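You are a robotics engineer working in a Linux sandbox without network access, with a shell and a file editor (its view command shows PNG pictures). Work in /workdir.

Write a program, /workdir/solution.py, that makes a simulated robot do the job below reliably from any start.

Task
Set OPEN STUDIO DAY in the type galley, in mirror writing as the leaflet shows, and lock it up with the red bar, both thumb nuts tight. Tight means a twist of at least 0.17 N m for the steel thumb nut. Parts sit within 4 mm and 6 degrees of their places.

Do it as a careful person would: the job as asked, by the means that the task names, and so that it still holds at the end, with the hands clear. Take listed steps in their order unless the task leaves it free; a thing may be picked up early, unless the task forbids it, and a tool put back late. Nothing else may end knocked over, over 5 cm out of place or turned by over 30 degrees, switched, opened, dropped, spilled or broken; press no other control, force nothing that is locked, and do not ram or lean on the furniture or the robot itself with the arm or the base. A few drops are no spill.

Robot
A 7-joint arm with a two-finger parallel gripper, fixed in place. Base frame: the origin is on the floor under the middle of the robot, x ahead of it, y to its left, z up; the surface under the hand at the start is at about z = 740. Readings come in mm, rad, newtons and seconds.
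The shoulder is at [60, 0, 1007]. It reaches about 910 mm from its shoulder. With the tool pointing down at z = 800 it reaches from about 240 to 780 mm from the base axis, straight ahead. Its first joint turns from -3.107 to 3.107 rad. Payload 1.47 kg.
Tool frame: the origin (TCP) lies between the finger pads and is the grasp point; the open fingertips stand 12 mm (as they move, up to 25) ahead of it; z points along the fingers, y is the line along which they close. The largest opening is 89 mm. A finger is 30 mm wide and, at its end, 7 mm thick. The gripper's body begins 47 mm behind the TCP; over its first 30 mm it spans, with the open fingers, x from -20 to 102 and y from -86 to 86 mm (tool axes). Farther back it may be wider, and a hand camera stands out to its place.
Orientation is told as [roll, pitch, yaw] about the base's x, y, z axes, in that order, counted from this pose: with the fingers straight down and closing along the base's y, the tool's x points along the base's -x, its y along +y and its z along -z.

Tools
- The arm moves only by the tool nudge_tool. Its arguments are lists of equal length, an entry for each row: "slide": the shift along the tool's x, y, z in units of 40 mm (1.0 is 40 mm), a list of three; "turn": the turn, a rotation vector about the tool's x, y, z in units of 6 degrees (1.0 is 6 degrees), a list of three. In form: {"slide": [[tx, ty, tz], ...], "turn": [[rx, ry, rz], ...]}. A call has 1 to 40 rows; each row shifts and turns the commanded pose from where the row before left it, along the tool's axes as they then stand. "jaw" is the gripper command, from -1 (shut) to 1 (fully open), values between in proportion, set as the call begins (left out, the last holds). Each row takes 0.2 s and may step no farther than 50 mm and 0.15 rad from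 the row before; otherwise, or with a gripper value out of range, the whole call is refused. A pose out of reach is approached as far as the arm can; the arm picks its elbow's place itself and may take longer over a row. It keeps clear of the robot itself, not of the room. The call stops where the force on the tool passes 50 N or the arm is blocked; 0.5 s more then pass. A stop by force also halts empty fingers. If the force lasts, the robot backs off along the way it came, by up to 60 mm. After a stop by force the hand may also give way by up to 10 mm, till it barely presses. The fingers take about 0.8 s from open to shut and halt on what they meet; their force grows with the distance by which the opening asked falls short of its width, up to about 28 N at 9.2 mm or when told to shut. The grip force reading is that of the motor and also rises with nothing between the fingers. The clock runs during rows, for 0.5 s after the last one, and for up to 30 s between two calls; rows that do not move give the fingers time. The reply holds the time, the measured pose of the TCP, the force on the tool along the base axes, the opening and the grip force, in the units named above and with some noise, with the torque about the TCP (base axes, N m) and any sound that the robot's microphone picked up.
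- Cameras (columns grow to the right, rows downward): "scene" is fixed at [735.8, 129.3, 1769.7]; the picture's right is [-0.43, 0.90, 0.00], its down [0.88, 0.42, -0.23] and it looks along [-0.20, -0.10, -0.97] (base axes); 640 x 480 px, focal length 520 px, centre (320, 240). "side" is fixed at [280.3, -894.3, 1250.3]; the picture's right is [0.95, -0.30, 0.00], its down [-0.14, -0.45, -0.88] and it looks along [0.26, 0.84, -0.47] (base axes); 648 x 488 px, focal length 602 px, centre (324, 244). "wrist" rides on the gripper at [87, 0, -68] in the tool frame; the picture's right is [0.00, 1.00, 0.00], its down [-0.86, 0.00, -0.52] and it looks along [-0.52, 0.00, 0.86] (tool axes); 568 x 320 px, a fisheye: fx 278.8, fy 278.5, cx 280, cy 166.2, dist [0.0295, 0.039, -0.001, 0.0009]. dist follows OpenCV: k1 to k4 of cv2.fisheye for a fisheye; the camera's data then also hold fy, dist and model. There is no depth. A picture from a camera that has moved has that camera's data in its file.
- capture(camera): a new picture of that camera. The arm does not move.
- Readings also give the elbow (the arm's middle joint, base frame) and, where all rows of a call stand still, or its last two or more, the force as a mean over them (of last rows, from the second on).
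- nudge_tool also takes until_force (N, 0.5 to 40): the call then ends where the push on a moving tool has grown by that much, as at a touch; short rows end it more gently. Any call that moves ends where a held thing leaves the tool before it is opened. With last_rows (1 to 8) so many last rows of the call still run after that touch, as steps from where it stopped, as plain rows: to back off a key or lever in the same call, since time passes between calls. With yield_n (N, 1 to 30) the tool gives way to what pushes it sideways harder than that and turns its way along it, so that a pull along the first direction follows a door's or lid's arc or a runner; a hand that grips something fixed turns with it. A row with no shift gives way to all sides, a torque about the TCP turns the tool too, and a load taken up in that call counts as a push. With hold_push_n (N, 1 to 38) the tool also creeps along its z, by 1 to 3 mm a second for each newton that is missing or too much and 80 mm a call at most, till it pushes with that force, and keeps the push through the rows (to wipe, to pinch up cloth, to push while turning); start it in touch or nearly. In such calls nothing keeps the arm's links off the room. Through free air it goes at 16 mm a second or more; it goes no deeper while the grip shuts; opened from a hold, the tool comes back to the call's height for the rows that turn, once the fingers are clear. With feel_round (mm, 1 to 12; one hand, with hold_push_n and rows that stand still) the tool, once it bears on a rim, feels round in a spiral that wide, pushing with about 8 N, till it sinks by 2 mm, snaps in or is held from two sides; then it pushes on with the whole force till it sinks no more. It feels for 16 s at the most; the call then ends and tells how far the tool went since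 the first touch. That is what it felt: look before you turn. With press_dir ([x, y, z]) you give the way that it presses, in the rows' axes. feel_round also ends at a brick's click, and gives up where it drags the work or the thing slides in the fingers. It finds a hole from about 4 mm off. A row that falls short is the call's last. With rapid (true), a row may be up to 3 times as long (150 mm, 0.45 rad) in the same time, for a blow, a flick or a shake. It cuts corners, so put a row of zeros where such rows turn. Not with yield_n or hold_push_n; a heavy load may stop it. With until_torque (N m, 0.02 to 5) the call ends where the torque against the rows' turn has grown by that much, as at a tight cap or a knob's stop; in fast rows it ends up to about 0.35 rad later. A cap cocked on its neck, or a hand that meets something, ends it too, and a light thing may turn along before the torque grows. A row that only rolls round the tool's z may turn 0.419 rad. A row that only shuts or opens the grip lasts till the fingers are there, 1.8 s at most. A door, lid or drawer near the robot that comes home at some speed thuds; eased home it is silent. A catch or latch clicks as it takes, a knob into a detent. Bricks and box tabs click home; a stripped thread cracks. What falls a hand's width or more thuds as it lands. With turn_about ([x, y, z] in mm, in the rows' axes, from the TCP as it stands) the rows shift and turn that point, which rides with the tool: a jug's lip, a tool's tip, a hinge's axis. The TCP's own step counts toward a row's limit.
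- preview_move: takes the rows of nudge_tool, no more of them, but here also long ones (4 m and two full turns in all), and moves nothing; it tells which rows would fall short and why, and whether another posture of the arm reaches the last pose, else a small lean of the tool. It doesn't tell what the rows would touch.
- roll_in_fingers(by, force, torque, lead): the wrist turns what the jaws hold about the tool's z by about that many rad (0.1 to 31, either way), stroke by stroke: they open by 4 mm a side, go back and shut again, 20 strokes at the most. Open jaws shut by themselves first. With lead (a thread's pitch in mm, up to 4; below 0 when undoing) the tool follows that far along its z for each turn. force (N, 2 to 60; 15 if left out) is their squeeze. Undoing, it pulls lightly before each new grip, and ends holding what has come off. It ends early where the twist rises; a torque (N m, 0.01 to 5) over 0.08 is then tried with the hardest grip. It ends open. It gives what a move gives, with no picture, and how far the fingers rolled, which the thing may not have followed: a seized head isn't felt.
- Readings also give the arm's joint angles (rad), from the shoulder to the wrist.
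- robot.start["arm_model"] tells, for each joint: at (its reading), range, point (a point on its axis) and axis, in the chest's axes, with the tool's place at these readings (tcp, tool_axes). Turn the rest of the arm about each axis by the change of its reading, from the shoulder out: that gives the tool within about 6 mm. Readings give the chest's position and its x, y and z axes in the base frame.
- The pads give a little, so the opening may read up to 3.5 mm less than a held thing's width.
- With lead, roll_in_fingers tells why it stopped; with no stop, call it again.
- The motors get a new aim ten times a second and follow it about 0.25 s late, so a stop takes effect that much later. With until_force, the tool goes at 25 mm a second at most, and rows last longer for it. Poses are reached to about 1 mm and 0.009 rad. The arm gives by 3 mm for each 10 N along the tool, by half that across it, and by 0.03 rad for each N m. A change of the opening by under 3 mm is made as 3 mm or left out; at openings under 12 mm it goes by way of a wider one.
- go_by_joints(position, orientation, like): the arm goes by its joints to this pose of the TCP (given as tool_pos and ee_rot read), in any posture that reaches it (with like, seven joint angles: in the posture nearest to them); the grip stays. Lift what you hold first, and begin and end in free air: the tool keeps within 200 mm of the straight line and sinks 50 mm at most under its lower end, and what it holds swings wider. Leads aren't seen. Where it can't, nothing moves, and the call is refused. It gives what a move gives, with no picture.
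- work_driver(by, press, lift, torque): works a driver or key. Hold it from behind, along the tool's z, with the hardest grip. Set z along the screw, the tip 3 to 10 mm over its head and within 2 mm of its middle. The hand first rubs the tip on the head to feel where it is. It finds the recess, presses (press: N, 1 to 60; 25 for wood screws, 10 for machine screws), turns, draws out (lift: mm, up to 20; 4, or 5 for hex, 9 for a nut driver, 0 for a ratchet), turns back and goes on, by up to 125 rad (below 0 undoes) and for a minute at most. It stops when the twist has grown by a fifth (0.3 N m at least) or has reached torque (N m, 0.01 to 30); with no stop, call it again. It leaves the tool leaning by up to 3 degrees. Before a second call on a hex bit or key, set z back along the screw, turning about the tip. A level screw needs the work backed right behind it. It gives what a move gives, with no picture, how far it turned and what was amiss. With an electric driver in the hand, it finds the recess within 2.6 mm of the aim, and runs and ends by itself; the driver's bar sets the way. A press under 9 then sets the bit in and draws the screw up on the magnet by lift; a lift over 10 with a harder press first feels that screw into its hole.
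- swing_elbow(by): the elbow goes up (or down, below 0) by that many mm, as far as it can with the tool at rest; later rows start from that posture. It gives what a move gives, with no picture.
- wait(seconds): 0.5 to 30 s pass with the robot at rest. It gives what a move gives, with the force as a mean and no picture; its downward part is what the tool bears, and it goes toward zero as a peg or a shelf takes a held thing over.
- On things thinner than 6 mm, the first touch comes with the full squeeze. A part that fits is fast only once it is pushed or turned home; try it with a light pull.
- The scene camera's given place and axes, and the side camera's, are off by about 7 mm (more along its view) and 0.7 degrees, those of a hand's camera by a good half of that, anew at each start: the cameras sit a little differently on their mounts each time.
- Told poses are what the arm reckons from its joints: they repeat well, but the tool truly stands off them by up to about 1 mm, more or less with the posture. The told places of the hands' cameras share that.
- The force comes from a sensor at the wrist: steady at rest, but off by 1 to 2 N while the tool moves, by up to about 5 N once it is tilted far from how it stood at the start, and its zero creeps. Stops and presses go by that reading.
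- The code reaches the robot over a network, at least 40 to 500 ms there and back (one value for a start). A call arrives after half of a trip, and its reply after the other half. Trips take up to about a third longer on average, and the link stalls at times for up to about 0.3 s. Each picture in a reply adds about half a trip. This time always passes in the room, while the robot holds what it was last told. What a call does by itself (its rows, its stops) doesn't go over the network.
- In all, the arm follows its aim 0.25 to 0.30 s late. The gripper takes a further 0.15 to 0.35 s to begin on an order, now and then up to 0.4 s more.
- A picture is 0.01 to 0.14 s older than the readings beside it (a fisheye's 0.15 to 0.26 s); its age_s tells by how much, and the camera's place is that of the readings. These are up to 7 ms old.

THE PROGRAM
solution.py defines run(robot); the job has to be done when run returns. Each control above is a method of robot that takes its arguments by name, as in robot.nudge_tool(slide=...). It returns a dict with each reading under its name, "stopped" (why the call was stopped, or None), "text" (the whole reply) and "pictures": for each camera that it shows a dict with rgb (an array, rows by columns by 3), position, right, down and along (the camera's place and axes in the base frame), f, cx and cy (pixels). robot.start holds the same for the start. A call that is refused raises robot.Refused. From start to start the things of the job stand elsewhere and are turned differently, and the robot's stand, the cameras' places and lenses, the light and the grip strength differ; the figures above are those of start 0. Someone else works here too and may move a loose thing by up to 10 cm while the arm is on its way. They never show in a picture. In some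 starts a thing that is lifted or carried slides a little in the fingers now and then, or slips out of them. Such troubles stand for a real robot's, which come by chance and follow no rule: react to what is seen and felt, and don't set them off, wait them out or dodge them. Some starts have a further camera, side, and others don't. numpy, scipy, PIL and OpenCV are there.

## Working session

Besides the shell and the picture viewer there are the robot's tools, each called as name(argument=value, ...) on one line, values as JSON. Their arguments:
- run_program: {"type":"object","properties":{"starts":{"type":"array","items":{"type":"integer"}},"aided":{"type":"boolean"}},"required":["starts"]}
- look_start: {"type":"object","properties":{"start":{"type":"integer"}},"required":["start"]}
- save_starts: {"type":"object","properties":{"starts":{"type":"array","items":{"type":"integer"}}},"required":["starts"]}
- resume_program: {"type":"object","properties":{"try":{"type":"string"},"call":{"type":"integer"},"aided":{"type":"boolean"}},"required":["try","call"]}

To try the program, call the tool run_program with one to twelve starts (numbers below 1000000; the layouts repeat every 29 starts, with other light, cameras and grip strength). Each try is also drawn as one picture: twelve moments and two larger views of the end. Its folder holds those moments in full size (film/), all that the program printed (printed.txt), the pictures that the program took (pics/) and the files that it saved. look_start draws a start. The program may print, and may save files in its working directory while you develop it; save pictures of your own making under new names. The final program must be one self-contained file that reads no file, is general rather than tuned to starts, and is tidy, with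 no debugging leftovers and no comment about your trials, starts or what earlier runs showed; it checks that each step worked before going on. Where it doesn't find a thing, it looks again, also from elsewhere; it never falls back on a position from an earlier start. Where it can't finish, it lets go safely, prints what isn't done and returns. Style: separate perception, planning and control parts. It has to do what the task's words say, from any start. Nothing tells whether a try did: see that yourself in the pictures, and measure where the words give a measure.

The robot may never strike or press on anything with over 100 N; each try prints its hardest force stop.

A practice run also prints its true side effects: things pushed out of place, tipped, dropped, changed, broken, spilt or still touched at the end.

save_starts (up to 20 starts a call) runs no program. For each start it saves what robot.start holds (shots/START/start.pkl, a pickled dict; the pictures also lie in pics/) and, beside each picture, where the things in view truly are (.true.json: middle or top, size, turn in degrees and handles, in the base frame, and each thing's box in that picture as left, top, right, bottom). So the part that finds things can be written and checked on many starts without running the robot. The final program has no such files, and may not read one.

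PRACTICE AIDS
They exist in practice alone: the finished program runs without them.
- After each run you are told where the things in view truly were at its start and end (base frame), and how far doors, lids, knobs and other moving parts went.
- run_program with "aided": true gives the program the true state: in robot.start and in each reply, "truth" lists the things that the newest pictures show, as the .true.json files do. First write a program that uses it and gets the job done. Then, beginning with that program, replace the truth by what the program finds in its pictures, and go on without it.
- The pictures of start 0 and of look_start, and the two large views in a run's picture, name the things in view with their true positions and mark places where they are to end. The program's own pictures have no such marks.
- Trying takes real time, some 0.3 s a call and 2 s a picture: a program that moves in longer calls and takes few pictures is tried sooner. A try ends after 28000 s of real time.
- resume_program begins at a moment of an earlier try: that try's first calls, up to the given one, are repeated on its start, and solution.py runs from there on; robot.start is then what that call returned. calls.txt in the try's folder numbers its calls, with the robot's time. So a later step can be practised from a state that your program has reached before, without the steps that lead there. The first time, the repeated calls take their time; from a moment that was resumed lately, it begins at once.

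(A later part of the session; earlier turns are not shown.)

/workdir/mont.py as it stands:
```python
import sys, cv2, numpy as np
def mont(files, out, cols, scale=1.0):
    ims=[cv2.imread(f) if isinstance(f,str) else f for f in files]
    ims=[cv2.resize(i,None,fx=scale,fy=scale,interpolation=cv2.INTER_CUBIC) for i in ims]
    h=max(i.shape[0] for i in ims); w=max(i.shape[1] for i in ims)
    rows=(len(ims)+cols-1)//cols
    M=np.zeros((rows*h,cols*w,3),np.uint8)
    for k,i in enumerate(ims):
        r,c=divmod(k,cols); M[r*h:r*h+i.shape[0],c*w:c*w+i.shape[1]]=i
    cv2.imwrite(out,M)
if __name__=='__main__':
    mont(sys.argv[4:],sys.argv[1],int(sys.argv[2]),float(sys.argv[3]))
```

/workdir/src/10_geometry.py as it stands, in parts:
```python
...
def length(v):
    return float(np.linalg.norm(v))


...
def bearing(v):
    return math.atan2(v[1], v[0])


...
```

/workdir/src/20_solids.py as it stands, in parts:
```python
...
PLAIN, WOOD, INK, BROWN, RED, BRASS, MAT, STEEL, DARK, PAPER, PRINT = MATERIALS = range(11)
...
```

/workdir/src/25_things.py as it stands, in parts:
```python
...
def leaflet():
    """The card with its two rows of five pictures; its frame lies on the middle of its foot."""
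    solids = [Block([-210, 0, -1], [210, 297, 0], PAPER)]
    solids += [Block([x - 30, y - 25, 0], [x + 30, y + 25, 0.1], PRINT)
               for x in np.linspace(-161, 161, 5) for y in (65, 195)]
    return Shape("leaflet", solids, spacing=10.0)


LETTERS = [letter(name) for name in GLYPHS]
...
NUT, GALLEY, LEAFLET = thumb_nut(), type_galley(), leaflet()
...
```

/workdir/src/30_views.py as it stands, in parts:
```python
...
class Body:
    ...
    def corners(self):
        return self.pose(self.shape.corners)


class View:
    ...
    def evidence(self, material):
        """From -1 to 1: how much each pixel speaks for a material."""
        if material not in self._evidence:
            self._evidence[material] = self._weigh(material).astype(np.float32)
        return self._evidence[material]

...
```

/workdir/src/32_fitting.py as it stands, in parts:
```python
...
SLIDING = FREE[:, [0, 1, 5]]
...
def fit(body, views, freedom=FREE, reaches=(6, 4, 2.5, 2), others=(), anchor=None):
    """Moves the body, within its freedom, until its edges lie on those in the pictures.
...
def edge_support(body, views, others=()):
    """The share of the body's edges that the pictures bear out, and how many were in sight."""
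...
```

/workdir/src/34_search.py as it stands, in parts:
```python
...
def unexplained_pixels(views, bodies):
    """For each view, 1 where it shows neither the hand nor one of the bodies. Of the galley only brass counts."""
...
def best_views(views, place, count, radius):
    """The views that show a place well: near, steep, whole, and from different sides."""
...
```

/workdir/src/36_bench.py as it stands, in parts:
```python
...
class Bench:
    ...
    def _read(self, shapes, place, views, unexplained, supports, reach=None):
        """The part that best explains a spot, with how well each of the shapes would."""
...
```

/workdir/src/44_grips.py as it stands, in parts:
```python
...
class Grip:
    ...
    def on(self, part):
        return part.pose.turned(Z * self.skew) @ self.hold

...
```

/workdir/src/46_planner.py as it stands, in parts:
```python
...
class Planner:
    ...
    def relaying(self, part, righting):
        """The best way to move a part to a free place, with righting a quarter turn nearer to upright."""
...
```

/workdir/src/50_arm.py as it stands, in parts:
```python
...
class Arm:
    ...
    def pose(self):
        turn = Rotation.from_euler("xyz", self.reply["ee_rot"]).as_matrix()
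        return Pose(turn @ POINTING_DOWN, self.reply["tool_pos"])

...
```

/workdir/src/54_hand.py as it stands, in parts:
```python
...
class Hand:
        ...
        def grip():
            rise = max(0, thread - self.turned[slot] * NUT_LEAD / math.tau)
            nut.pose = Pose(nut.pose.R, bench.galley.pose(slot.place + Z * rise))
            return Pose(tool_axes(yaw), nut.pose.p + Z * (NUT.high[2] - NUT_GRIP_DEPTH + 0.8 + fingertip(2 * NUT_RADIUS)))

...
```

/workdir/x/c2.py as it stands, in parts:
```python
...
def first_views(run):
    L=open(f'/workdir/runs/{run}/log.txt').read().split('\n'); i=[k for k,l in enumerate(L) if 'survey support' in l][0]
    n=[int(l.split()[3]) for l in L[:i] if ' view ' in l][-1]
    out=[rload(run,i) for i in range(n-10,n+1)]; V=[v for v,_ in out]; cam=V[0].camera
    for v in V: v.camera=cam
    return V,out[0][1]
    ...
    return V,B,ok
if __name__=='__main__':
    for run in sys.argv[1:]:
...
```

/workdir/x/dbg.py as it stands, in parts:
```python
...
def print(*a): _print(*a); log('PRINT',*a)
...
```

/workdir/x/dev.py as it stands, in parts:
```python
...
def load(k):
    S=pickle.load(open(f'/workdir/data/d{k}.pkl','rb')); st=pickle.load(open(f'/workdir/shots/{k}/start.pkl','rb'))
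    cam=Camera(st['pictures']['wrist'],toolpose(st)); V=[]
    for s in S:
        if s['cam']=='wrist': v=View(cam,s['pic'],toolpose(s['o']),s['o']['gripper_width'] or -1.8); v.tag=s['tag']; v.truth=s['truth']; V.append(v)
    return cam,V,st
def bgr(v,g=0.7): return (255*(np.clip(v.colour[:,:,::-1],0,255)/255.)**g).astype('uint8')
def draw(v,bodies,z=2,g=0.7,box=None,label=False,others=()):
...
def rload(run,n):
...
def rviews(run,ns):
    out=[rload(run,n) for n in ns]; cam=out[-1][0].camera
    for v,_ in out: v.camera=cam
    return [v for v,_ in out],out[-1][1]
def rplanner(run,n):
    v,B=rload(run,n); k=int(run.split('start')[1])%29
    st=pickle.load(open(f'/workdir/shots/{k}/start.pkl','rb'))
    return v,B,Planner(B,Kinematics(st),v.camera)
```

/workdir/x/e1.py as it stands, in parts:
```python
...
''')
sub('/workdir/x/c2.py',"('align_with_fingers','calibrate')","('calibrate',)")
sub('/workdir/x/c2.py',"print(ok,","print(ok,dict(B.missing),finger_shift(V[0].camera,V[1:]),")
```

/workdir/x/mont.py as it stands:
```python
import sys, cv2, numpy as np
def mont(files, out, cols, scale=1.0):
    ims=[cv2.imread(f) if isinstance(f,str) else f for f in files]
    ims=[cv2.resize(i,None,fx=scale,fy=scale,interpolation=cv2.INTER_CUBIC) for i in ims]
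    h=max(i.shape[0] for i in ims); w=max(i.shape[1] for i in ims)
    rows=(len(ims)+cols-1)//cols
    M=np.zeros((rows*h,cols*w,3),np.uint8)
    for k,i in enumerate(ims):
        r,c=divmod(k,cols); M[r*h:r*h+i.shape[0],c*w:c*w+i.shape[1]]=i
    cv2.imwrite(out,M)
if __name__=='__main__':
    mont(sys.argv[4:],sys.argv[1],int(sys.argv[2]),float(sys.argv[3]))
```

run_program(starts=[145,146,165,147,167,161,148,150,156], aided=false)

```text
start 145: the program ran to its end; ended at 1477 s after 627 calls; force stops 0; side effects: none; picture: runs/029_start145/film.png
truly, at the start (base frame, mm): type galley middle [624.0, -93.0, 753.0], turned -87.0 degrees; wood letter o sort middle [532.0, 168.0, 761.0], turned -152.0 degrees; wood letter p sort middle [720.0, 186.0, 761.0], turned 125.0 degrees; wood letter e sort middle [662.0, 75.0, 761.0], turned -60.0 degrees; wood letter n sort middle [570.0, 106.0, 761.0], turned -66.0 degrees; narrow spacing quad middle [463.0, -169.0, 748.0], turned -86.0 degrees; wood reglet middle [451.0, 163.0, 757.0], turned -90.0 degrees; wood letter s sort middle [537.0, 296.0, 761.0], turned 113.0 degrees; wood letter t sort middle [475.0, 36.0, 756.0], turned 108.0 degrees; wood letter u sort middle [604.0, 159.0, 761.0], turned -92.0 degrees; wood letter d sort middle [680.0, 295.0, 761.0], turned -86.0 degrees; wood letter i sort middle [712.0, -425.0, 761.0], turned -6.0 degrees; wood letter o sort middle [731.0, -261.0, 761.0], turned -61.0 degrees; wood reglet middle [545.0, -335.0, 757.0], turned -90.0 degrees; wood letter d sort middle [703.0, -363.0, 761.0], turned -88.0 degrees; wood letter a sort middle [604.0, 227.0, 761.0], turned -93.0 degrees
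truly, at the end (base frame, mm): type galley middle [624.0, -93.0, 753.0], turned -87.0 degrees; wood letter o sort middle [690.0, -154.0, 758.0], turned 93.0 degrees; wood letter p sort middle [688.0, -125.0, 758.0], turned -87.0 degrees; wood letter e sort middle [687.0, -99.0, 758.0], turned -87.0 degrees; wood letter n sort middle [685.0, -71.0, 758.0], turned -87.0 degrees; narrow spacing quad middle [684.0, -33.0, 754.0], turned -87.0 degrees; wood reglet middle [660.0, -92.0, 754.0], turned -87.0 degrees; wood letter s sort middle [637.0, -159.0, 758.0], turned 93.0 degrees; wood letter t sort middle [636.0, -132.0, 758.0], turned -87.0 degrees; wood letter u sort middle [634.0, -105.0, 758.0], turned -87.0 degrees; wood letter d sort middle [633.0, -76.0, 758.0], turned -87.0 degrees; wood letter i sort middle [632.0, -54.0, 758.0], turned 93.0 degrees; wood letter o sort middle [631.0, -31.0, 758.0], turned 93.0 degrees; wood reglet middle [607.0, -93.0, 754.0], turned -87.0 degrees; wood letter d sort middle [584.0, -161.0, 758.0], turned -87.0 degrees; wood letter a sort middle [583.0, -129.0, 758.0], turned -87.0 degrees
The forme is set and locked up.

start 146: the program ran to its end; ended at 1382 s after 654 calls; force stops 0; side effects: none; picture: runs/029_start146/film.png
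truly, at the start (base frame, mm): type galley middle [484.0, -160.0, 753.0], turned 2.0 degrees; wood letter o sort middle [558.0, 57.0, 761.0], turned -89.0 degrees; wood letter p sort middle [479.0, 256.0, 761.0], turned -1.0 degrees; wood letter e sort middle [505.0, 45.0, 761.0], turned 18.0 degrees; wood letter n sort middle [682.0, 115.0, 759.0], turned -117.0 degrees; narrow spacing quad middle [569.0, -334.0, 757.0], turned -86.0 degrees; wood reglet middle [386.0, 114.0, 757.0], turned -51.0 degrees; wood letter s sort middle [553.0, 261.0, 761.0], turned -93.0 degrees; wood letter t sort middle [571.0, 134.0, 761.0], turned -147.0 degrees; wood letter u sort middle [416.0, 6.0, 757.0], turned -93.0 degrees; wood letter d sort middle [638.0, 275.0, 761.0], turned 89.0 degrees; wood letter i sort middle [658.0, -514.0, 761.0], turned 75.0 degrees; wood letter o sort middle [696.0, -311.0, 758.0], turned 126.0 degrees; wood reglet middle [479.0, -367.0, 757.0], turned 87.0 degrees; wood letter d sort middle [621.0, -405.0, 761.0], turned 180.0 degrees; wood letter a sort middle [537.0, 208.0, 761.0], turned 87.0 degrees
truly, at the end (base frame, mm): type galley middle [483.0, -159.0, 753.0], turned 1.0 degrees; wood letter o sort middle [546.0, -96.0, 758.0], turned 1.0 degrees; wood letter p sort middle [516.0, -96.0, 758.0], turned 1.0 degrees; wood letter e sort middle [491.0, -97.0, 758.0], turned 1.0 degrees; wood letter n sort middle [462.0, -97.0, 758.0], turned 1.0 degrees; narrow spacing quad middle [424.0, -98.0, 754.0], turned 1.0 degrees; wood reglet middle [483.0, -123.0, 754.0], turned -179.0 degrees; wood letter s sort middle [549.0, -148.0, 758.0], turned -179.0 degrees; wood letter t sort middle [522.0, -149.0, 758.0], turned 1.0 degrees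; wood letter u sort middle [495.0, -149.0, 758.0], turned 1.0 degrees; wood letter d sort middle [465.0, -150.0, 758.0], turned 1.0 degrees; wood letter i sort middle [443.0, -150.0, 758.0], turned 1.0 degrees; wood letter o sort middle [420.0, -151.0, 758.0], turned -179.0 degrees; wood reglet middle [483.0, -176.0, 754.0], turned -179.0 degrees; wood letter d sort middle [549.0, -201.0, 758.0], turned 1.0 degrees; wood letter a sort middle [517.0, -202.0, 758.0], turned 1.0 degrees
Setback: the T slipped out.
The forme is set and locked up.

start 165: the program ran to its end; ended at 1596 s after 753 calls; force stops 0; side effects: none; picture: runs/029_start165/film.png
truly, at the start (base frame, mm): type galley middle [535.0, -41.0, 753.0], turned -92.0 degrees; wood letter o sort middle [602.0, 135.0, 761.0], turned 30.0 degrees; wood letter p sort middle [396.0, 373.0, 761.0], turned 2.0 degrees; wood letter e sort middle [489.0, 375.0, 761.0], turned -148.0 degrees; wood letter n sort middle [366.0, 257.0, 758.0], turned -145.0 degrees; narrow spacing quad middle [570.0, -206.0, 757.0], turned 32.0 degrees; wood reglet middle [415.0, 215.0, 757.0], turned -90.0 degrees; wood letter s sort middle [584.0, 368.0, 761.0], turned -41.0 degrees; wood letter t sort middle [498.0, 136.0, 761.0], turned 66.0 degrees; wood letter u sort middle [665.0, 186.0, 761.0], turned -102.0 degrees; wood letter d sort middle [659.0, 326.0, 761.0], turned 66.0 degrees; wood letter i sort middle [714.0, -383.0, 747.0], turned -40.0 degrees; wood letter o sort middle [642.0, -200.0, 761.0], turned -167.0 degrees; wood reglet middle [495.0, -285.0, 757.0], turned -90.0 degrees; wood letter d sort middle [670.0, -312.0, 761.0], turned 111.0 degrees; wood letter a sort middle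 [568.0, 278.0, 761.0], turned -94.0 degrees
truly, at the end (base frame, mm): type galley middle [535.0, -41.0, 753.0], turned -92.0 degrees; wood letter o sort middle [595.0, -107.0, 758.0], turned 88.0 degrees; wood letter p sort middle [596.0, -77.0, 758.0], turned -92.0 degrees; wood letter e sort middle [597.0, -52.0, 758.0], turned -92.0 degrees; wood letter n sort middle [598.0, -23.0, 758.0], turned 88.0 degrees; narrow spacing quad middle [599.0, 15.0, 754.0], turned 88.0 degrees; wood reglet middle [571.0, -42.0, 754.0], turned -92.0 degrees; wood letter s sort middle [542.0, -107.0, 758.0], turned -92.0 degrees; wood letter t sort middle [543.0, -80.0, 758.0], turned -92.0 degrees; wood letter u sort middle [544.0, -53.0, 758.0], turned -92.0 degrees; wood letter d sort middle [545.0, -24.0, 758.0], turned -92.0 degrees; wood letter i sort middle [546.0, -2.0, 758.0], turned -92.0 degrees; wood letter o sort middle [546.0, 21.0, 758.0], turned -92.0 degrees; wood reglet middle [518.0, -40.0, 754.0], turned -92.0 degrees; wood letter d sort middle [490.0, -105.0, 758.0], turned -92.0 degrees; wood letter a sort middle [491.0, -73.0, 758.0], turned -92.0 degrees
Setback: the I slipped out.
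Setback: the reglet slipped out.
The forme is set and locked up.

start 147: the program ran to its end; ended at 1596 s after 699 calls; force stops 0; side effects: none; picture: runs/029_start147/film.png
truly, at the start (base frame, mm): type galley middle [488.0, 209.0, 753.0], turned 46.0 degrees; wood letter o sort middle [371.0, 372.0, 761.0], turned 87.0 degrees; wood letter p sort middle [148.0, 417.0, 761.0], turned -101.0 degrees; wood letter e sort middle [462.0, 450.0, 761.0], turned 22.0 degrees; wood letter n sort middle [302.0, 394.0, 761.0], turned 121.0 degrees; narrow spacing quad middle [672.0, 132.0, 757.0], turned -42.0 degrees; wood reglet middle [252.0, 301.0, 757.0], turned -72.0 degrees; wood letter s sort middle [240.0, 506.0, 761.0], turned 45.0 degrees; wood letter t sort middle [404.0, 584.0, 757.0], turned -167.0 degrees; wood letter u sort middle [407.0, 474.0, 761.0], turned -29.0 degrees; wood letter d sort middle [333.0, 548.0, 761.0], turned 68.0 degrees; wood letter i sort middle [869.0, 178.0, 752.0], turned -104.0 degrees; wood letter o sort middle [695.0, 207.0, 761.0], turned -39.0 degrees; wood reglet middle [675.0, 11.0, 757.0], turned -42.0 degrees; wood letter d sort middle [745.0, 168.0, 761.0], turned 48.0 degrees; wood letter a sort middle [303.0, 617.0, 761.0], turned -101.0 degrees
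truly, at the end (base frame, mm): type galley middle [487.0, 209.0, 753.0], turned 46.0 degrees; wood letter o sort middle [486.0, 298.0, 758.0], turned 46.0 degrees; wood letter p sort middle [466.0, 277.0, 758.0], turned 46.0 degrees; wood letter e sort middle [448.0, 258.0, 758.0], turned 46.0 degrees; wood letter n sort middle [429.0, 238.0, 758.0], turned 46.0 degrees; narrow spacing quad middle [402.0, 210.0, 754.0], turned 46.0 degrees; wood reglet middle [461.0, 234.0, 754.0], turned -134.0 degrees; wood letter s sort middle [526.0, 263.0, 758.0], turned 46.0 degrees; wood letter t sort middle [507.0, 244.0, 758.0], turned 46.0 degrees; wood letter u sort middle [488.0, 224.0, 758.0], turned 46.0 degrees; wood letter d sort middle [468.0, 203.0, 758.0], turned 46.0 degrees; wood letter i sort middle [453.0, 187.0, 758.0], turned -134.0 degrees; wood letter o sort middle [437.0, 170.0, 758.0], turned 46.0 degrees; wood reglet middle [499.0, 197.0, 754.0], turned 46.0 degrees; wood letter d sort middle [563.0, 226.0, 758.0], turned 46.0 degrees; wood letter a sort middle [541.0, 203.0, 758.0], turned 46.0 degrees
Setback: the A slipped out.
Setback: the nut slipped out.
The forme is set and locked up.

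start 167: the program ran to its end; ended at 1403 s after 645 calls; force stops 0; side effects: none; picture: runs/029_start167/film.png
truly, at the start (base frame, mm): type galley middle [564.0, 10.0, 753.0], turned -90.0 degrees; wood letter o sort middle [375.0, 185.0, 761.0], turned -2.0 degrees; wood letter p sort middle [583.0, 397.0, 761.0], turned 175.0 degrees; wood letter e sort middle [488.0, 254.0, 761.0], turned -88.0 degrees; wood letter n sort middle [645.0, 177.0, 761.0], turned -103.0 degrees; narrow spacing quad middle [527.0, -141.0, 757.0], turned 140.0 degrees; wood reglet middle [514.0, 181.0, 757.0], turned 29.0 degrees; wood letter s sort middle [341.0, 304.0, 754.0], turned 180.0 degrees; wood letter t sort middle [640.0, 257.0, 761.0], turned -92.0 degrees; wood letter u sort middle [504.0, 444.0, 757.0], turned 103.0 degrees; wood letter d sort middle [503.0, 380.0, 761.0], turned -12.0 degrees; wood letter i sort middle [662.0, -292.0, 761.0], turned -160.0 degrees; wood letter o sort middle [682.0, -179.0, 761.0], turned -54.0 degrees; wood reglet middle [449.0, -227.0, 757.0], turned -107.0 degrees; wood letter d sort middle [794.0, -210.0, 752.0], turned 69.0 degrees; wood letter a sort middle [583.0, 303.0, 761.0], turned 160.0 degrees
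truly, at the end (base frame, mm): type galley middle [564.0, 10.0, 753.0], turned -90.0 degrees; wood letter o sort middle [627.0, -54.0, 758.0], turned -90.0 degrees; wood letter p sort middle [627.0, -25.0, 758.0], turned -90.0 degrees; wood letter e sort middle [627.0, 1.0, 758.0], turned -90.0 degrees; wood letter n sort middle [626.0, 30.0, 758.0], turned -90.0 degrees; narrow spacing quad middle [626.0, 67.0, 754.0], turned 90.0 degrees; wood reglet middle [600.0, 10.0, 754.0], turned 90.0 degrees; wood letter s sort middle [574.0, -56.0, 758.0], turned 90.0 degrees; wood letter t sort middle [574.0, -29.0, 758.0], turned -90.0 degrees; wood letter u sort middle [574.0, -2.0, 758.0], turned -90.0 degrees; wood letter d sort middle [574.0, 27.0, 758.0], turned -90.0 degrees; wood letter i sort middle [574.0, 49.0, 758.0], turned -90.0 degrees; wood letter o sort middle [574.0, 72.0, 758.0], turned -90.0 degrees; wood reglet middle [547.0, 11.0, 754.0], turned -90.0 degrees; wood letter d sort middle [521.0, -55.0, 758.0], turned -90.0 degrees; wood letter a sort middle [521.0, -23.0, 758.0], turned -90.0 degrees
Setback: the S slipped out.
Setback: the D slipped out.
The forme is set and locked up.

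start 161: the program ran to its end; ended at 1751 s after 786 calls; force stops 0; side effects: none; picture: runs/029_start161/film.png
truly, at the start (base frame, mm): type galley middle [626.0, -105.0, 753.0], turned -90.0 degrees; wood letter o sort middle [653.0, 101.0, 761.0], turned 28.0 degrees; wood letter p sort middle [658.0, 264.0, 761.0], turned -7.0 degrees; wood letter e sort middle [489.0, 174.0, 761.0], turned -11.0 degrees; wood letter n sort middle [524.0, 66.0, 761.0], turned -117.0 degrees; narrow spacing quad middle [615.0, -281.0, 757.0], turned -87.0 degrees; wood reglet middle [436.0, 65.0, 757.0], turned 114.0 degrees; wood letter s sort middle [534.0, 289.0, 761.0], turned 69.0 degrees; wood letter t sort middle [587.0, 89.0, 761.0], turned 64.0 degrees; wood letter u sort middle [607.0, 159.0, 761.0], turned -92.0 degrees; wood letter d sort middle [735.0, 284.0, 758.0], turned -135.0 degrees; wood letter i sort middle [751.0, -472.0, 747.0], turned -73.0 degrees; wood letter o sort middle [700.0, -343.0, 761.0], turned -179.0 degrees; wood reglet middle [517.0, -356.0, 757.0], turned 95.0 degrees; wood letter d sort middle [762.0, -289.0, 752.0], turned 19.0 degrees; wood letter a sort middle [443.0, 317.0, 761.0], turned 89.0 degrees
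truly, at the end (base frame, mm): type galley middle [627.0, -105.0, 753.0], turned -90.0 degrees; wood letter o sort middle [689.0, -169.0, 758.0], turned 90.0 degrees; wood letter p sort middle [689.0, -139.0, 758.0], turned -90.0 degrees; wood letter e sort middle [689.0, -114.0, 758.0], turned -90.0 degrees; wood letter n sort middle [689.0, -85.0, 758.0], turned -90.0 degrees; narrow spacing quad middle [689.0, -48.0, 754.0], turned -90.0 degrees; wood reglet middle [663.0, -106.0, 754.0], turned 90.0 degrees; wood letter s sort middle [637.0, -171.0, 758.0], turned 90.0 degrees; wood letter t sort middle [637.0, -144.0, 758.0], turned -90.0 degrees; wood letter u sort middle [636.0, -117.0, 758.0], turned -90.0 degrees; wood letter d sort middle [636.0, -87.0, 758.0], turned -90.0 degrees; wood letter i sort middle [636.0, -65.0, 758.0], turned -90.0 degrees; wood letter o sort middle [636.0, -42.0, 758.0], turned 90.0 degrees; wood reglet middle [610.0, -104.0, 754.0], turned 90.0 degrees; wood letter d sort middle [584.0, -170.0, 758.0], turned -90.0 degrees; wood letter a sort middle [584.0, -138.0, 758.0], turned -90.0 degrees
Setback: the T slipped out.
Setback: the T slipped out.
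Setback: the I is not where it was.
The forme is set and locked up.

start 148: the program ran to its end; ended at 1994 s after 1084 calls; force stops 0; side effects: none; picture: runs/029_start148/film.png
truly, at the start (base frame, mm): type galley middle [519.0, -102.0, 753.0], turned -6.0 degrees; wood letter o sort middle [663.0, 49.0, 759.0], turned 34.0 degrees; wood letter p sort middle [667.0, 189.0, 761.0], turned -93.0 degrees; wood letter e sort middle [597.0, 88.0, 761.0], turned -57.0 degrees; wood letter n sort middle [515.0, 106.0, 761.0], turned -35.0 degrees; narrow spacing quad middle [568.0, -278.0, 757.0], turned -86.0 degrees; wood reglet middle [381.0, 144.0, 757.0], turned 68.0 degrees; wood letter s sort middle [568.0, 296.0, 761.0], turned -95.0 degrees; wood letter t sort middle [681.0, 117.0, 761.0], turned 14.0 degrees; wood letter u sort middle [512.0, 343.0, 759.0], turned -28.0 degrees; wood letter d sort middle [644.0, 296.0, 761.0], turned -86.0 degrees; wood letter i sort middle [736.0, -412.0, 752.0], turned -86.0 degrees; wood letter o sort middle [701.0, -266.0, 756.0], turned 5.0 degrees; wood reglet middle [495.0, -331.0, 757.0], turned -89.0 degrees; wood letter d sort middle [739.0, -353.0, 752.0], turned 114.0 degrees; wood letter a sort middle [568.0, 228.0, 761.0], turned -94.0 degrees
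truly, at the end (base frame, mm): type galley middle [519.0, -102.0, 753.0], turned -6.0 degrees; wood letter o sort middle [590.0, -47.0, 758.0], turned 174.0 degrees; wood letter p sort middle [560.0, -44.0, 758.0], turned -6.0 degrees; wood letter e sort middle [535.0, -41.0, 758.0], turned -6.0 degrees; wood letter n sort middle [507.0, -38.0, 758.0], turned -6.0 degrees; narrow spacing quad middle [469.0, -33.0, 754.0], turned -6.0 degrees; wood reglet middle [523.0, -66.0, 754.0], turned -6.0 degrees; wood letter s sort middle [584.0, -113.0, 758.0], turned 174.0 degrees; wood letter t sort middle [558.0, -110.0, 758.0], turned -6.0 degrees; wood letter u sort middle [531.0, -107.0, 758.0], turned -6.0 degrees; wood letter d sort middle [501.0, -104.0, 758.0], turned -6.0 degrees; wood letter i sort middle [479.0, -103.0, 758.0], turned 173.0 degrees; wood letter o sort middle [701.0, -266.0, 756.0], turned 5.0 degrees; wood reglet middle [495.0, -331.0, 757.0], turned -89.0 degrees; wood letter d sort middle [601.0, 104.0, 761.0], turned 179.0 degrees; wood letter a sort middle [568.0, 228.0, 761.0], turned -94.0 degrees
Setback: found no grip on the O.
Setback: the O is not where it was.
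Setback: found no grip on the O.
Setback: found no grip on the O.
Setback: found no grip on the O.
Setback: found no grip on the O.
Setback: found no grip on the O.
Not done: the O of line 3 is not set; the reglet of line 4 is not set; the D of line 5 is not set; the A of line 5 is not set; the Y of line 5 is not set; the wide quad of line 5 is not set; the red bar of line 6 is not set; the nut of line 7 is not set; the nut of line 7 is not set; the S of line 3 is 14 mm off its place; the T of line 3 is 14 mm off its place; the U of line 3 is 14 mm off its place; the D of line 3 is 14 mm off its place; the I of line 3 is 16 mm off its place.

start 150: the program ran to its end; ended at 1467 s after 691 calls; force stops 0; side effects: none; picture: runs/029_start150/film.png
truly, at the start (base frame, mm): type galley middle [566.0, 65.0, 753.0], turned 92.0 degrees; wood letter o sort middle [586.0, 248.0, 761.0], turned -4.0 degrees; wood letter p sort middle [745.0, 379.0, 761.0], turned -95.0 degrees; wood letter e sort middle [598.0, 302.0, 761.0], turned -93.0 degrees; wood letter n sort middle [743.0, 223.0, 761.0], turned 33.0 degrees; narrow spacing quad middle [676.0, -89.0, 757.0], turned 179.0 degrees; wood reglet middle [514.0, 326.0, 757.0], turned -93.0 degrees; wood letter s sort middle [676.0, 469.0, 761.0], turned 15.0 degrees; wood letter t sort middle [679.0, 255.0, 761.0], turned 100.0 degrees; wood letter u sort middle [666.0, 315.0, 761.0], turned -95.0 degrees; wood letter d sort middle [778.0, 470.0, 761.0], turned 44.0 degrees; wood letter i sort middle [826.0, -282.0, 752.0], turned 136.0 degrees; wood letter o sort middle [769.0, -115.0, 761.0], turned -130.0 degrees; wood reglet middle [593.0, -184.0, 757.0], turned -90.0 degrees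; wood letter d sort middle [742.0, -191.0, 761.0], turned -87.0 degrees; wood letter a sort middle [598.0, 406.0, 761.0], turned 173.0 degrees
truly, at the end (base frame, mm): type galley middle [564.0, 65.0, 753.0], turned 92.0 degrees; wood letter o sort middle [500.0, 128.0, 758.0], turned -88.0 degrees; wood letter p sort middle [501.0, 98.0, 758.0], turned 92.0 degrees; wood letter e sort middle [502.0, 73.0, 758.0], turned 92.0 degrees; wood letter n sort middle [502.0, 44.0, 758.0], turned -88.0 degrees; narrow spacing quad middle [504.0, 6.0, 754.0], turned -88.0 degrees; wood reglet middle [528.0, 64.0, 754.0], turned -88.0 degrees; wood letter s sort middle [553.0, 131.0, 758.0], turned 92.0 degrees; wood letter t sort middle [554.0, 104.0, 758.0], turned 92.0 degrees; wood letter u sort middle [554.0, 77.0, 758.0], turned 92.0 degrees; wood letter d sort middle [555.0, 47.0, 758.0], turned 92.0 degrees; wood letter i sort middle [556.0, 25.0, 758.0], turned 92.0 degrees; wood letter o sort middle [556.0, 2.0, 758.0], turned -88.0 degrees; wood reglet middle [581.0, 66.0, 754.0], turned -88.0 degrees; wood letter d sort middle [606.0, 132.0, 758.0], turned 92.0 degrees; wood letter a sort middle [606.0, 100.0, 758.0], turned 92.0 degrees
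The forme is set and locked up.

start 156: the program ran to its end; ended at 1636 s after 735 calls; force stops 0; side effects: none; picture: runs/029_start156/film.png
truly, at the start (base frame, mm): type galley middle [568.0, -62.0, 753.0], turned -176.0 degrees; wood letter o sort middle [695.0, 115.0, 761.0], turned 78.0 degrees; wood letter p sort middle [514.0, 284.0, 761.0], turned -138.0 degrees; wood letter e sort middle [755.0, 147.0, 761.0], turned -173.0 degrees; wood letter n sort middle [583.0, 119.0, 761.0], turned 10.0 degrees; narrow spacing quad middle [673.0, -205.0, 757.0], turned -6.0 degrees; wood reglet middle [492.0, 165.0, 757.0], turned -79.0 degrees; wood letter s sort middle [637.0, 347.0, 761.0], turned -6.0 degrees; wood letter t sort middle [644.0, 167.0, 761.0], turned -174.0 degrees; wood letter u sort middle [570.0, 396.0, 757.0], turned 87.0 degrees; wood letter d sort middle [692.0, 363.0, 761.0], turned 126.0 degrees; wood letter i sort middle [764.0, -412.0, 761.0], turned 157.0 degrees; wood letter o sort middle [727.0, -217.0, 761.0], turned 4.0 degrees; wood reglet middle [589.0, -266.0, 757.0], turned 97.0 degrees; wood letter d sort middle [833.0, -304.0, 752.0], turned 60.0 degrees; wood letter a sort middle [668.0, 278.0, 761.0], turned -94.0 degrees
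truly, at the end (base frame, mm): type galley middle [568.0, -63.0, 753.0], turned -176.0 degrees; wood letter o sort middle [508.0, -129.0, 758.0], turned 4.0 degrees; wood letter p sort middle [537.0, -127.0, 758.0], turned -176.0 degrees; wood letter e sort middle [563.0, -125.0, 758.0], turned -176.0 degrees; wood letter n sort middle [591.0, -123.0, 758.0], turned 4.0 degrees; narrow spacing quad middle [629.0, -121.0, 754.0], turned 4.0 degrees; wood reglet middle [571.0, -98.0, 754.0], turned -176.0 degrees; wood letter s sort middle [502.0, -77.0, 758.0], turned 4.0 degrees; wood letter t sort middle [529.0, -75.0, 758.0], turned -176.0 degrees; wood letter u sort middle [556.0, -73.0, 758.0], turned -176.0 degrees; wood letter d sort middle [586.0, -71.0, 758.0], turned -176.0 degrees; wood letter i sort middle [608.0, -70.0, 758.0], turned -176.0 degrees; wood letter o sort middle [631.0, -68.0, 758.0], turned 4.0 degrees; wood reglet middle [567.0, -46.0, 754.0], turned -176.0 degrees; wood letter d sort middle [500.0, -24.0, 758.0], turned -176.0 degrees; wood letter a sort middle [532.0, -22.0, 758.0], turned -176.0 degrees
Setback: the fingers met something on the way down.
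The forme is set and locked up.
```

```bash
cd /workdir; grep -v "heed\|held\|room\|packed\|galley\|settle\| set \|down\|untwist" runs/029_start148/log.txt | awk '/== slot 11/{f=1} f' | grep -v " view " | head -24 | cut -c1-120; n=$(grep -B3 "no grip on the O" runs/029_start148/log.txt | grep " view " | head -1 | cut -d' ' -f4); echo view $n; grep -B6 "no grip on the O" runs/029_start148/log.txt | grep " view " | cut -d' ' -f4 | tr '\n' ' '
```

```text
388 712 == slot 11 O [703.97 -263.73 757.52] None
388 712 == rearrange O [703.97 -263.73 757.52] 0 False
388 712 PRINT Setback: found no grip on the O.
394 728 perched O ()
394 728 confirm wide quad True 0.69 140.00 0.61 5577.35 (0.25 0.006)
394 728 confirm D True 0.68 227.50 0.48 4407.24 (0.30 0.004)
402 745 perched O ()
402 745 confirm wide quad True 0.78 186.00 0.64 7032.32 (0.45 0.000)
402 745 confirm reglet True 0.87 167.00 0.47 4299.91 (1.48 0.001)
402 745 confirm T True 0.66 136.50 0.72 1212.41 (1.62 0.010)
402 745 confirm D True 0.85 86.50 0.42 608.77 (0.61 0.005)
402 745 confirm S True 0.67 228.50 0.65 2918.75 (0.36 0.002)
402 745 confirm D True 0.77 235.00 0.44 4457.29 (0.40 0.006)
402 745 confirm U True 0.71 175.00 0.66 1437.77 (0.31 0.007)
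422 772 perched O ()
422 772 confirm red bar True 0.92 456.50 0.87 13932.40 (0.44 0.000)
422 772 confirm wide quad True 0.90 209.50 0.73 8762.13 (0.46 0.007)
422 772 confirm reglet True 0.49 165.00 0.85 3874.42 (2.46 0.002)
422 772 confirm reglet True 0.75 263.00 0.75 6367.28 (1.47 0.001)
422 772 confirm Y True 0.81 186.50 0.73 3277.57 (0.151 0.001)
422 772 confirm T True 0.64 187.00 0.78 2520.51 (0.50 0.007)
422 772 confirm D True 0.64 278.00 0.64 3848.79 (0.52 0.009)
422 772 confirm S True 0.64 233.50 0.54 3429.24 (0.46 0.010)
422 772 confirm A True 0.80 203.00 0.71 3623.31 (0.38 0.001)
view 101
100 101 161 205 206 250 251 295 296 340 341 
```

```bash
cd /workdir && grep "== slot 11\|PRINT" runs/029_start148/log.txt | cut -c1-90 | head -16; cat > x/c1.py <<'EOF'
exec(open('/workdir/x/dev.py').read())
run='029_start148'
ims=[]
for n in (99,100,101,102):
    v,B=rload(run,n)
    P=[p for p in B.parts if length(p.pose.p-[701,-266,756])<110]
    ims.append(draw(v,P,z=2,box=([701,-266,756],85)))
    print(n,[(p.name,p.pose.p,p.pose.R[2]) for p in P if p.name=='O'])
print([(m.pose.p,m.corners[::2,:2].round()) for m in B.mats[:2]])
cv2.imwrite('/workdir/x/o.png',np.hstack(ims))
EOF
python3 x/c1.py; python3 - <<'EOF'
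import json,glob
for f in glob.glob('/workdir/shots/3/**/*scene*.true.json',recursive=True)[:1]:
    d=json.load(open(f)); d=d if isinstance(d,list) else d.get('things',d)
    print([{k:t[k] for k in t if k!='box'} for t in d if ' o ' in t['name']][-1])
EOF
```

```text
388 712 == slot 11 O [703.97 -263.73 757.52] None
388 712 PRINT Setback: found no grip on the O.
496 905 == slot 11 O [739.84 -353.53 751.63] None
500 911 PRINT Setback: the O is not where it was.
520 960 == slot 11 O [738.59 -352.19 751.63] None
545 1011 == slot 11 O [703.84 -263.40 757.96] None
545 1011 PRINT Setback: found no grip on the O.
647 1197 == slot 11 O [702.57 -263.02 757.46] None
647 1197 PRINT Setback: found no grip on the O.
759 1402 == slot 11 O [703.04 -263.19 755.45] None
759 1402 PRINT Setback: found no grip on the O.
867 1597 == slot 11 O [700.01 -266.96 753.31] None
867 1597 PRINT Setback: found no grip on the O.
975 1798 == slot 11 O [704.14 -262.57 761.04] None
975 1798 PRINT Setback: found no grip on the O.
1084 1994 PRINT Not done: the O of line 3 is not set; the reglet of line 4 is not set;
99 [('O', array([ 700.88, -266.51,  756.45]), array([ 0.33, -0.  ,  0.94]))]
100 [('O', array([ 700.88, -266.51,  756.45]), array([ 0.33, -0.  ,  0.94]))]
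101 [('O', array([ 700.88, -266.51,  756.45]), array([ 0.33, -0.  ,  0.94]))]
102 []
[(array([ 530.61, -371.39,  744.63]), array([[ 687., -510.],
       [ 377., -513.],
       [ 684., -230.],
       [ 375., -233.]])), (array([530.22, 195.03, 744.63]), array([[685.,  55.],
       [376.,  55.],
       [685., 335.],
       [376., 335.]]))]
{'name': 'wood letter o sort', 'centre': [700.0, -266.0, 756.0], 'size': [32.0, 40.0, 23.0], 'yaw': 5.0, 'tilt': 20, 'foot_top_z': [740.0, 772.0]}
```

View /workdir/x/o.png

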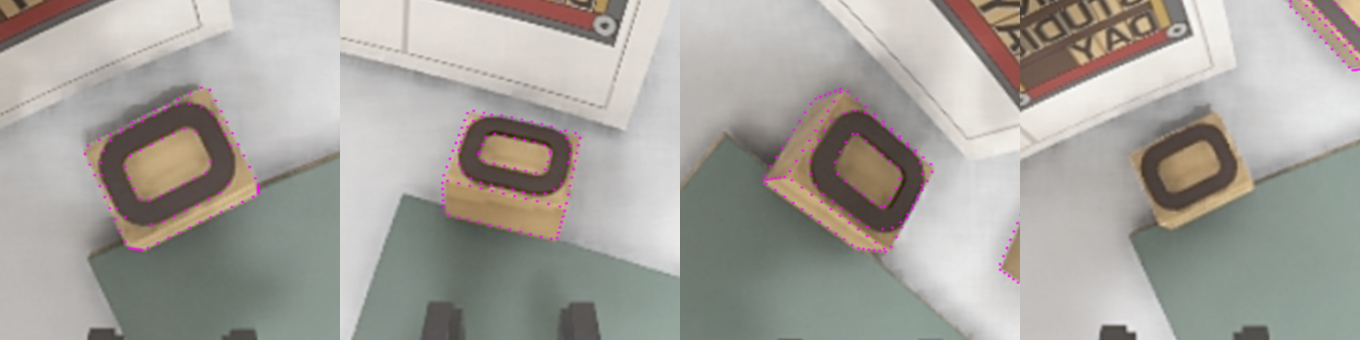

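```bash
cd /workdir && cat > x/c1.py <<'EOF'
exec(open('/workdir/x/dev.py').read())
run='029_start148'
V,B=rviews(run,(99,100,101)); _,_,P=rplanner(run,101); P.bench=B
_,B0=rload('023_start32',20)
for b in (B,B0): print('leaflet',b.leaflet.pose.p,np.degrees(bearing(b.leaflet.pose.R[:,0])),b.leaflet.corners.round()[::2].tolist())
O=min(B.parts,key=lambda p:length(p.pose.p-[701,-266,756]))
pl=P.relaying(O,0); print('survey pose plan',pl and (pl.cost,pl.grip.skew,pl.grip.on(O).R[:,2]), edge_support(O,V,B.things))
un=unexplained_pixels(V,[t for t in B.things if t is not O])
ims=[cv2.resize(bgr(v)*(0.4+0.6*un[v][...,None]),None,fx=.75,fy=.75).astype('uint8') for v in V]
cv2.imwrite('/workdir/x/o.png',np.hstack(ims))
B.parts.remove(O)
f=B._read(LETTERS,O.pose.p,V,un,[B.galley])
print(f.name,f.pose.p,f.pose.R[2],{k:(round(r.score),round(r.edges,2)) for k,r in f.readings.items()})
EOF
python3 x/c1.py
```

```text
leaflet [ 690.44 -106.99  740.  ] -92.36021120994477 [[700.0, 103.0, 740.0], [848.0, 97.0, 997.0], [683.0, -317.0, 740.0], [831.0, -323.0, 997.0]]
leaflet [735.88 -80.61 740.  ] -86.8880605881675 [[725.0, 129.0, 740.0], [874.0, 137.0, 997.0], [748.0, -290.0, 740.0], [896.0, -282.0, 997.0]]
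survey pose plan None (np.float64(0.6472628957049421), np.float64(157.0))
E [ 697.09 -267.24  756.99] [0.35 0.01 0.94] {'O': (101, np.float64(0.34)), 'P': (482, np.float64(0.73)), 'E': (612, np.float64(0.64)), 'N': (57, np.float64(0.31)), 'S': (340, np.float64(0.6)), 'T': (470, np.float64(0.74)), 'U': (73, np.float64(0.32)), 'D': (159, np.float64(0.39)), 'I': (304, np.float64(0.62)), 'A': (143, np.float64(0.43)), 'Y': (30, np.float64(0.29))}
```

View /workdir/x/o.png

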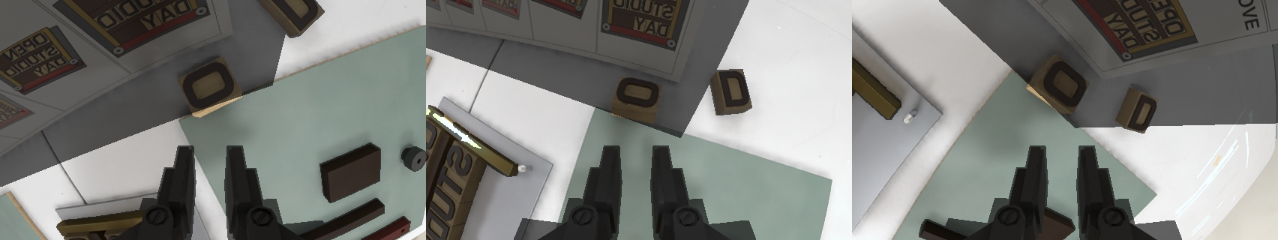

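```bash
cd /workdir && cat > x/c6.py <<'EOF'
exec(open('/workdir/x/dev.py').read())
R={}
for d in glob.glob('/workdir/runs/02[3589]_start*'):
    k=int(d.split('start')[1]); vs=sorted(glob.glob(d+'/v*.pkl'))
    st=[pickle.load(open(f,'rb'))['state']['leaflet'] for f in (vs[0],vs[-1])]
    R.setdefault(k%29,[]).append((k,st))
f=lambda s:'%.0f,%.0f,%.0f'%(*s[2][:2],np.degrees(bearing(s[1][:,0])))
for l in sorted(R): print(l,' | '.join(f'{k}: {f(a)} > {f(b)}' for k,(a,b) in R[l]))
EOF
python3 x/c6.py; ls runs/029_start148/pics | head -3; python3 - <<'EOF'
import cv2,glob
f=sorted(glob.glob('/workdir/runs/029_start148/pics/*scene*.png')); print(f)
if f: cv2.imwrite('/workdir/x/o.png',cv2.imread(f[0]))
EOF
```

```text
0 116: 762,-69,-86 > 784,-69,-88 | 145: 801,-65,-87 > 789,-75,-86
1 117: 726,-141,-90 > 736,-145,-89 | 146: 735,-139,-90 > 735,-143,-90
2 31: 618,377,-45 > 624,371,-45 | 147: 629,382,-45 > 623,372,-45 | 118: 636,375,-45 > 626,385,-45
3 148: 728,-81,-89 > 690,-107,-92 | 32: 736,-103,-90 > 736,-81,-87
4 33: 717,112,-93 > 717,110,-92
5 150: 819,60,-82 > 841,64,-81 | 34: 848,59,-82 > 842,61,-80
6 35: 790,-85,-91 > 784,-87,-90
7 36: 799,-29,-89 > 783,-41,-90
8 37: 797,-92,-88 > 773,-82,-89
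9 38: 514,548,-46 > 514,526,-45 | 125: 516,515,-45 > 510,527,-45
10 39: 788,-77,-89 > 794,-95,-88
11 40: 820,-40,-90 > 816,-34,-89 | 156: 806,-41,-88 > 816,-39,-89
12 41: 730,102,-92 > 736,88,-92 | 70: 730,107,-93 > 736,89,-93
13 42: 697,-96,-89 > 681,-74,-90
14 43: 650,-32,-90 > 672,-38,-91
15 44: 794,11,-83 > 788,17,-83
16 132: 779,-43,-86 > 779,-31,-86 | 45: 778,-37,-85 > 778,-33,-85 | 161: 785,-29,-85 > 781,-29,-86
17 46: 671,-49,-89 > 683,-27,-90 | 75: 685,-45,-88 > 685,-29,-91
18 47: 798,-133,-88 > 788,-127,-90
19 135: 697,-51,-90 > 687,-33,-91 | 48: 685,-39,-89 > 685,-33,-92
20 136: 772,-20,-100 > 744,-22,-102 | 165: 755,-30,-98 > 743,-26,-100
21 137: 766,14,-89 > 770,14,-90
22 167: 727,72,-86 > 743,80,-85 | 51: 742,84,-84 > 742,84,-86 | 138: 750,91,-86 > 744,79,-85
23 52: 774,-42,-90 > 786,-38,-89
24 140: 715,4,-89 > 715,26,-92
25 54: 699,-27,-89 > 689,-3,-90
26 142: 674,11,-94 > 676,-11,-95
27 56: 700,154,-91 > 684,154,-91
28 144: 679,-99,-90 > 685,-83,-92
000_scene.json
000_scene.png
000_side.json
['/workdir/runs/029_start148/pics/000_scene.png']
```

```bash
cd /workdir && cat > x/c1.py <<'EOF'
exec(open('/workdir/x/c2.py').read().split("if __name__")[0])
run='029_start148'
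V,old=first_views(run); _,B=rload(run,14); V[0].camera.mount=_.camera.mount
good=rload('023_start32',20)[1].leaflet
W=best_views(V,old.leaflet.pose([0,65,0]),4,60); print([V.index(w) for w in W])
for b in (old.leaflet,B.leaflet,good):
    f=fit(Body(LEAFLET,b.pose),W,SLIDING,(12,8,5,3,2)); print(edge_support(b,W),f.pose.p,np.degrees(bearing(f.pose.R[:,0])),edge_support(f,W))
ims=[draw(w,[good],z=1) for w in W]
ev=[cv2.cvtColor(np.uint8(255*w.evidence(PRINT)),cv2.COLOR_GRAY2BGR) for w in W]
cv2.imwrite('/workdir/x/o.png',np.vstack([np.hstack([i[:200] for i in ims[:3]]),np.hstack([i[:200] for i in ev[:3]])]))
EOF
python3 x/c1.py
```

```text
[9, 7]
(np.float64(0.21924315331632097), np.float64(124.0)) [735.15 -80.8  740.  ] -90.076220676738 (np.float64(0.6879780451949095), np.float64(116.5))
(np.float64(0.07854162984265581), np.float64(229.0)) [ 695.33 -106.86  740.  ] -92.86641392518408 (np.float64(0.11850399978193735), np.float64(220.5))
(np.float64(0.3044205269579028), np.float64(109.5)) [735.16 -80.97 740.  ] -90.08420317890993 (np.float64(0.6888099991218012), np.float64(116.5))
```

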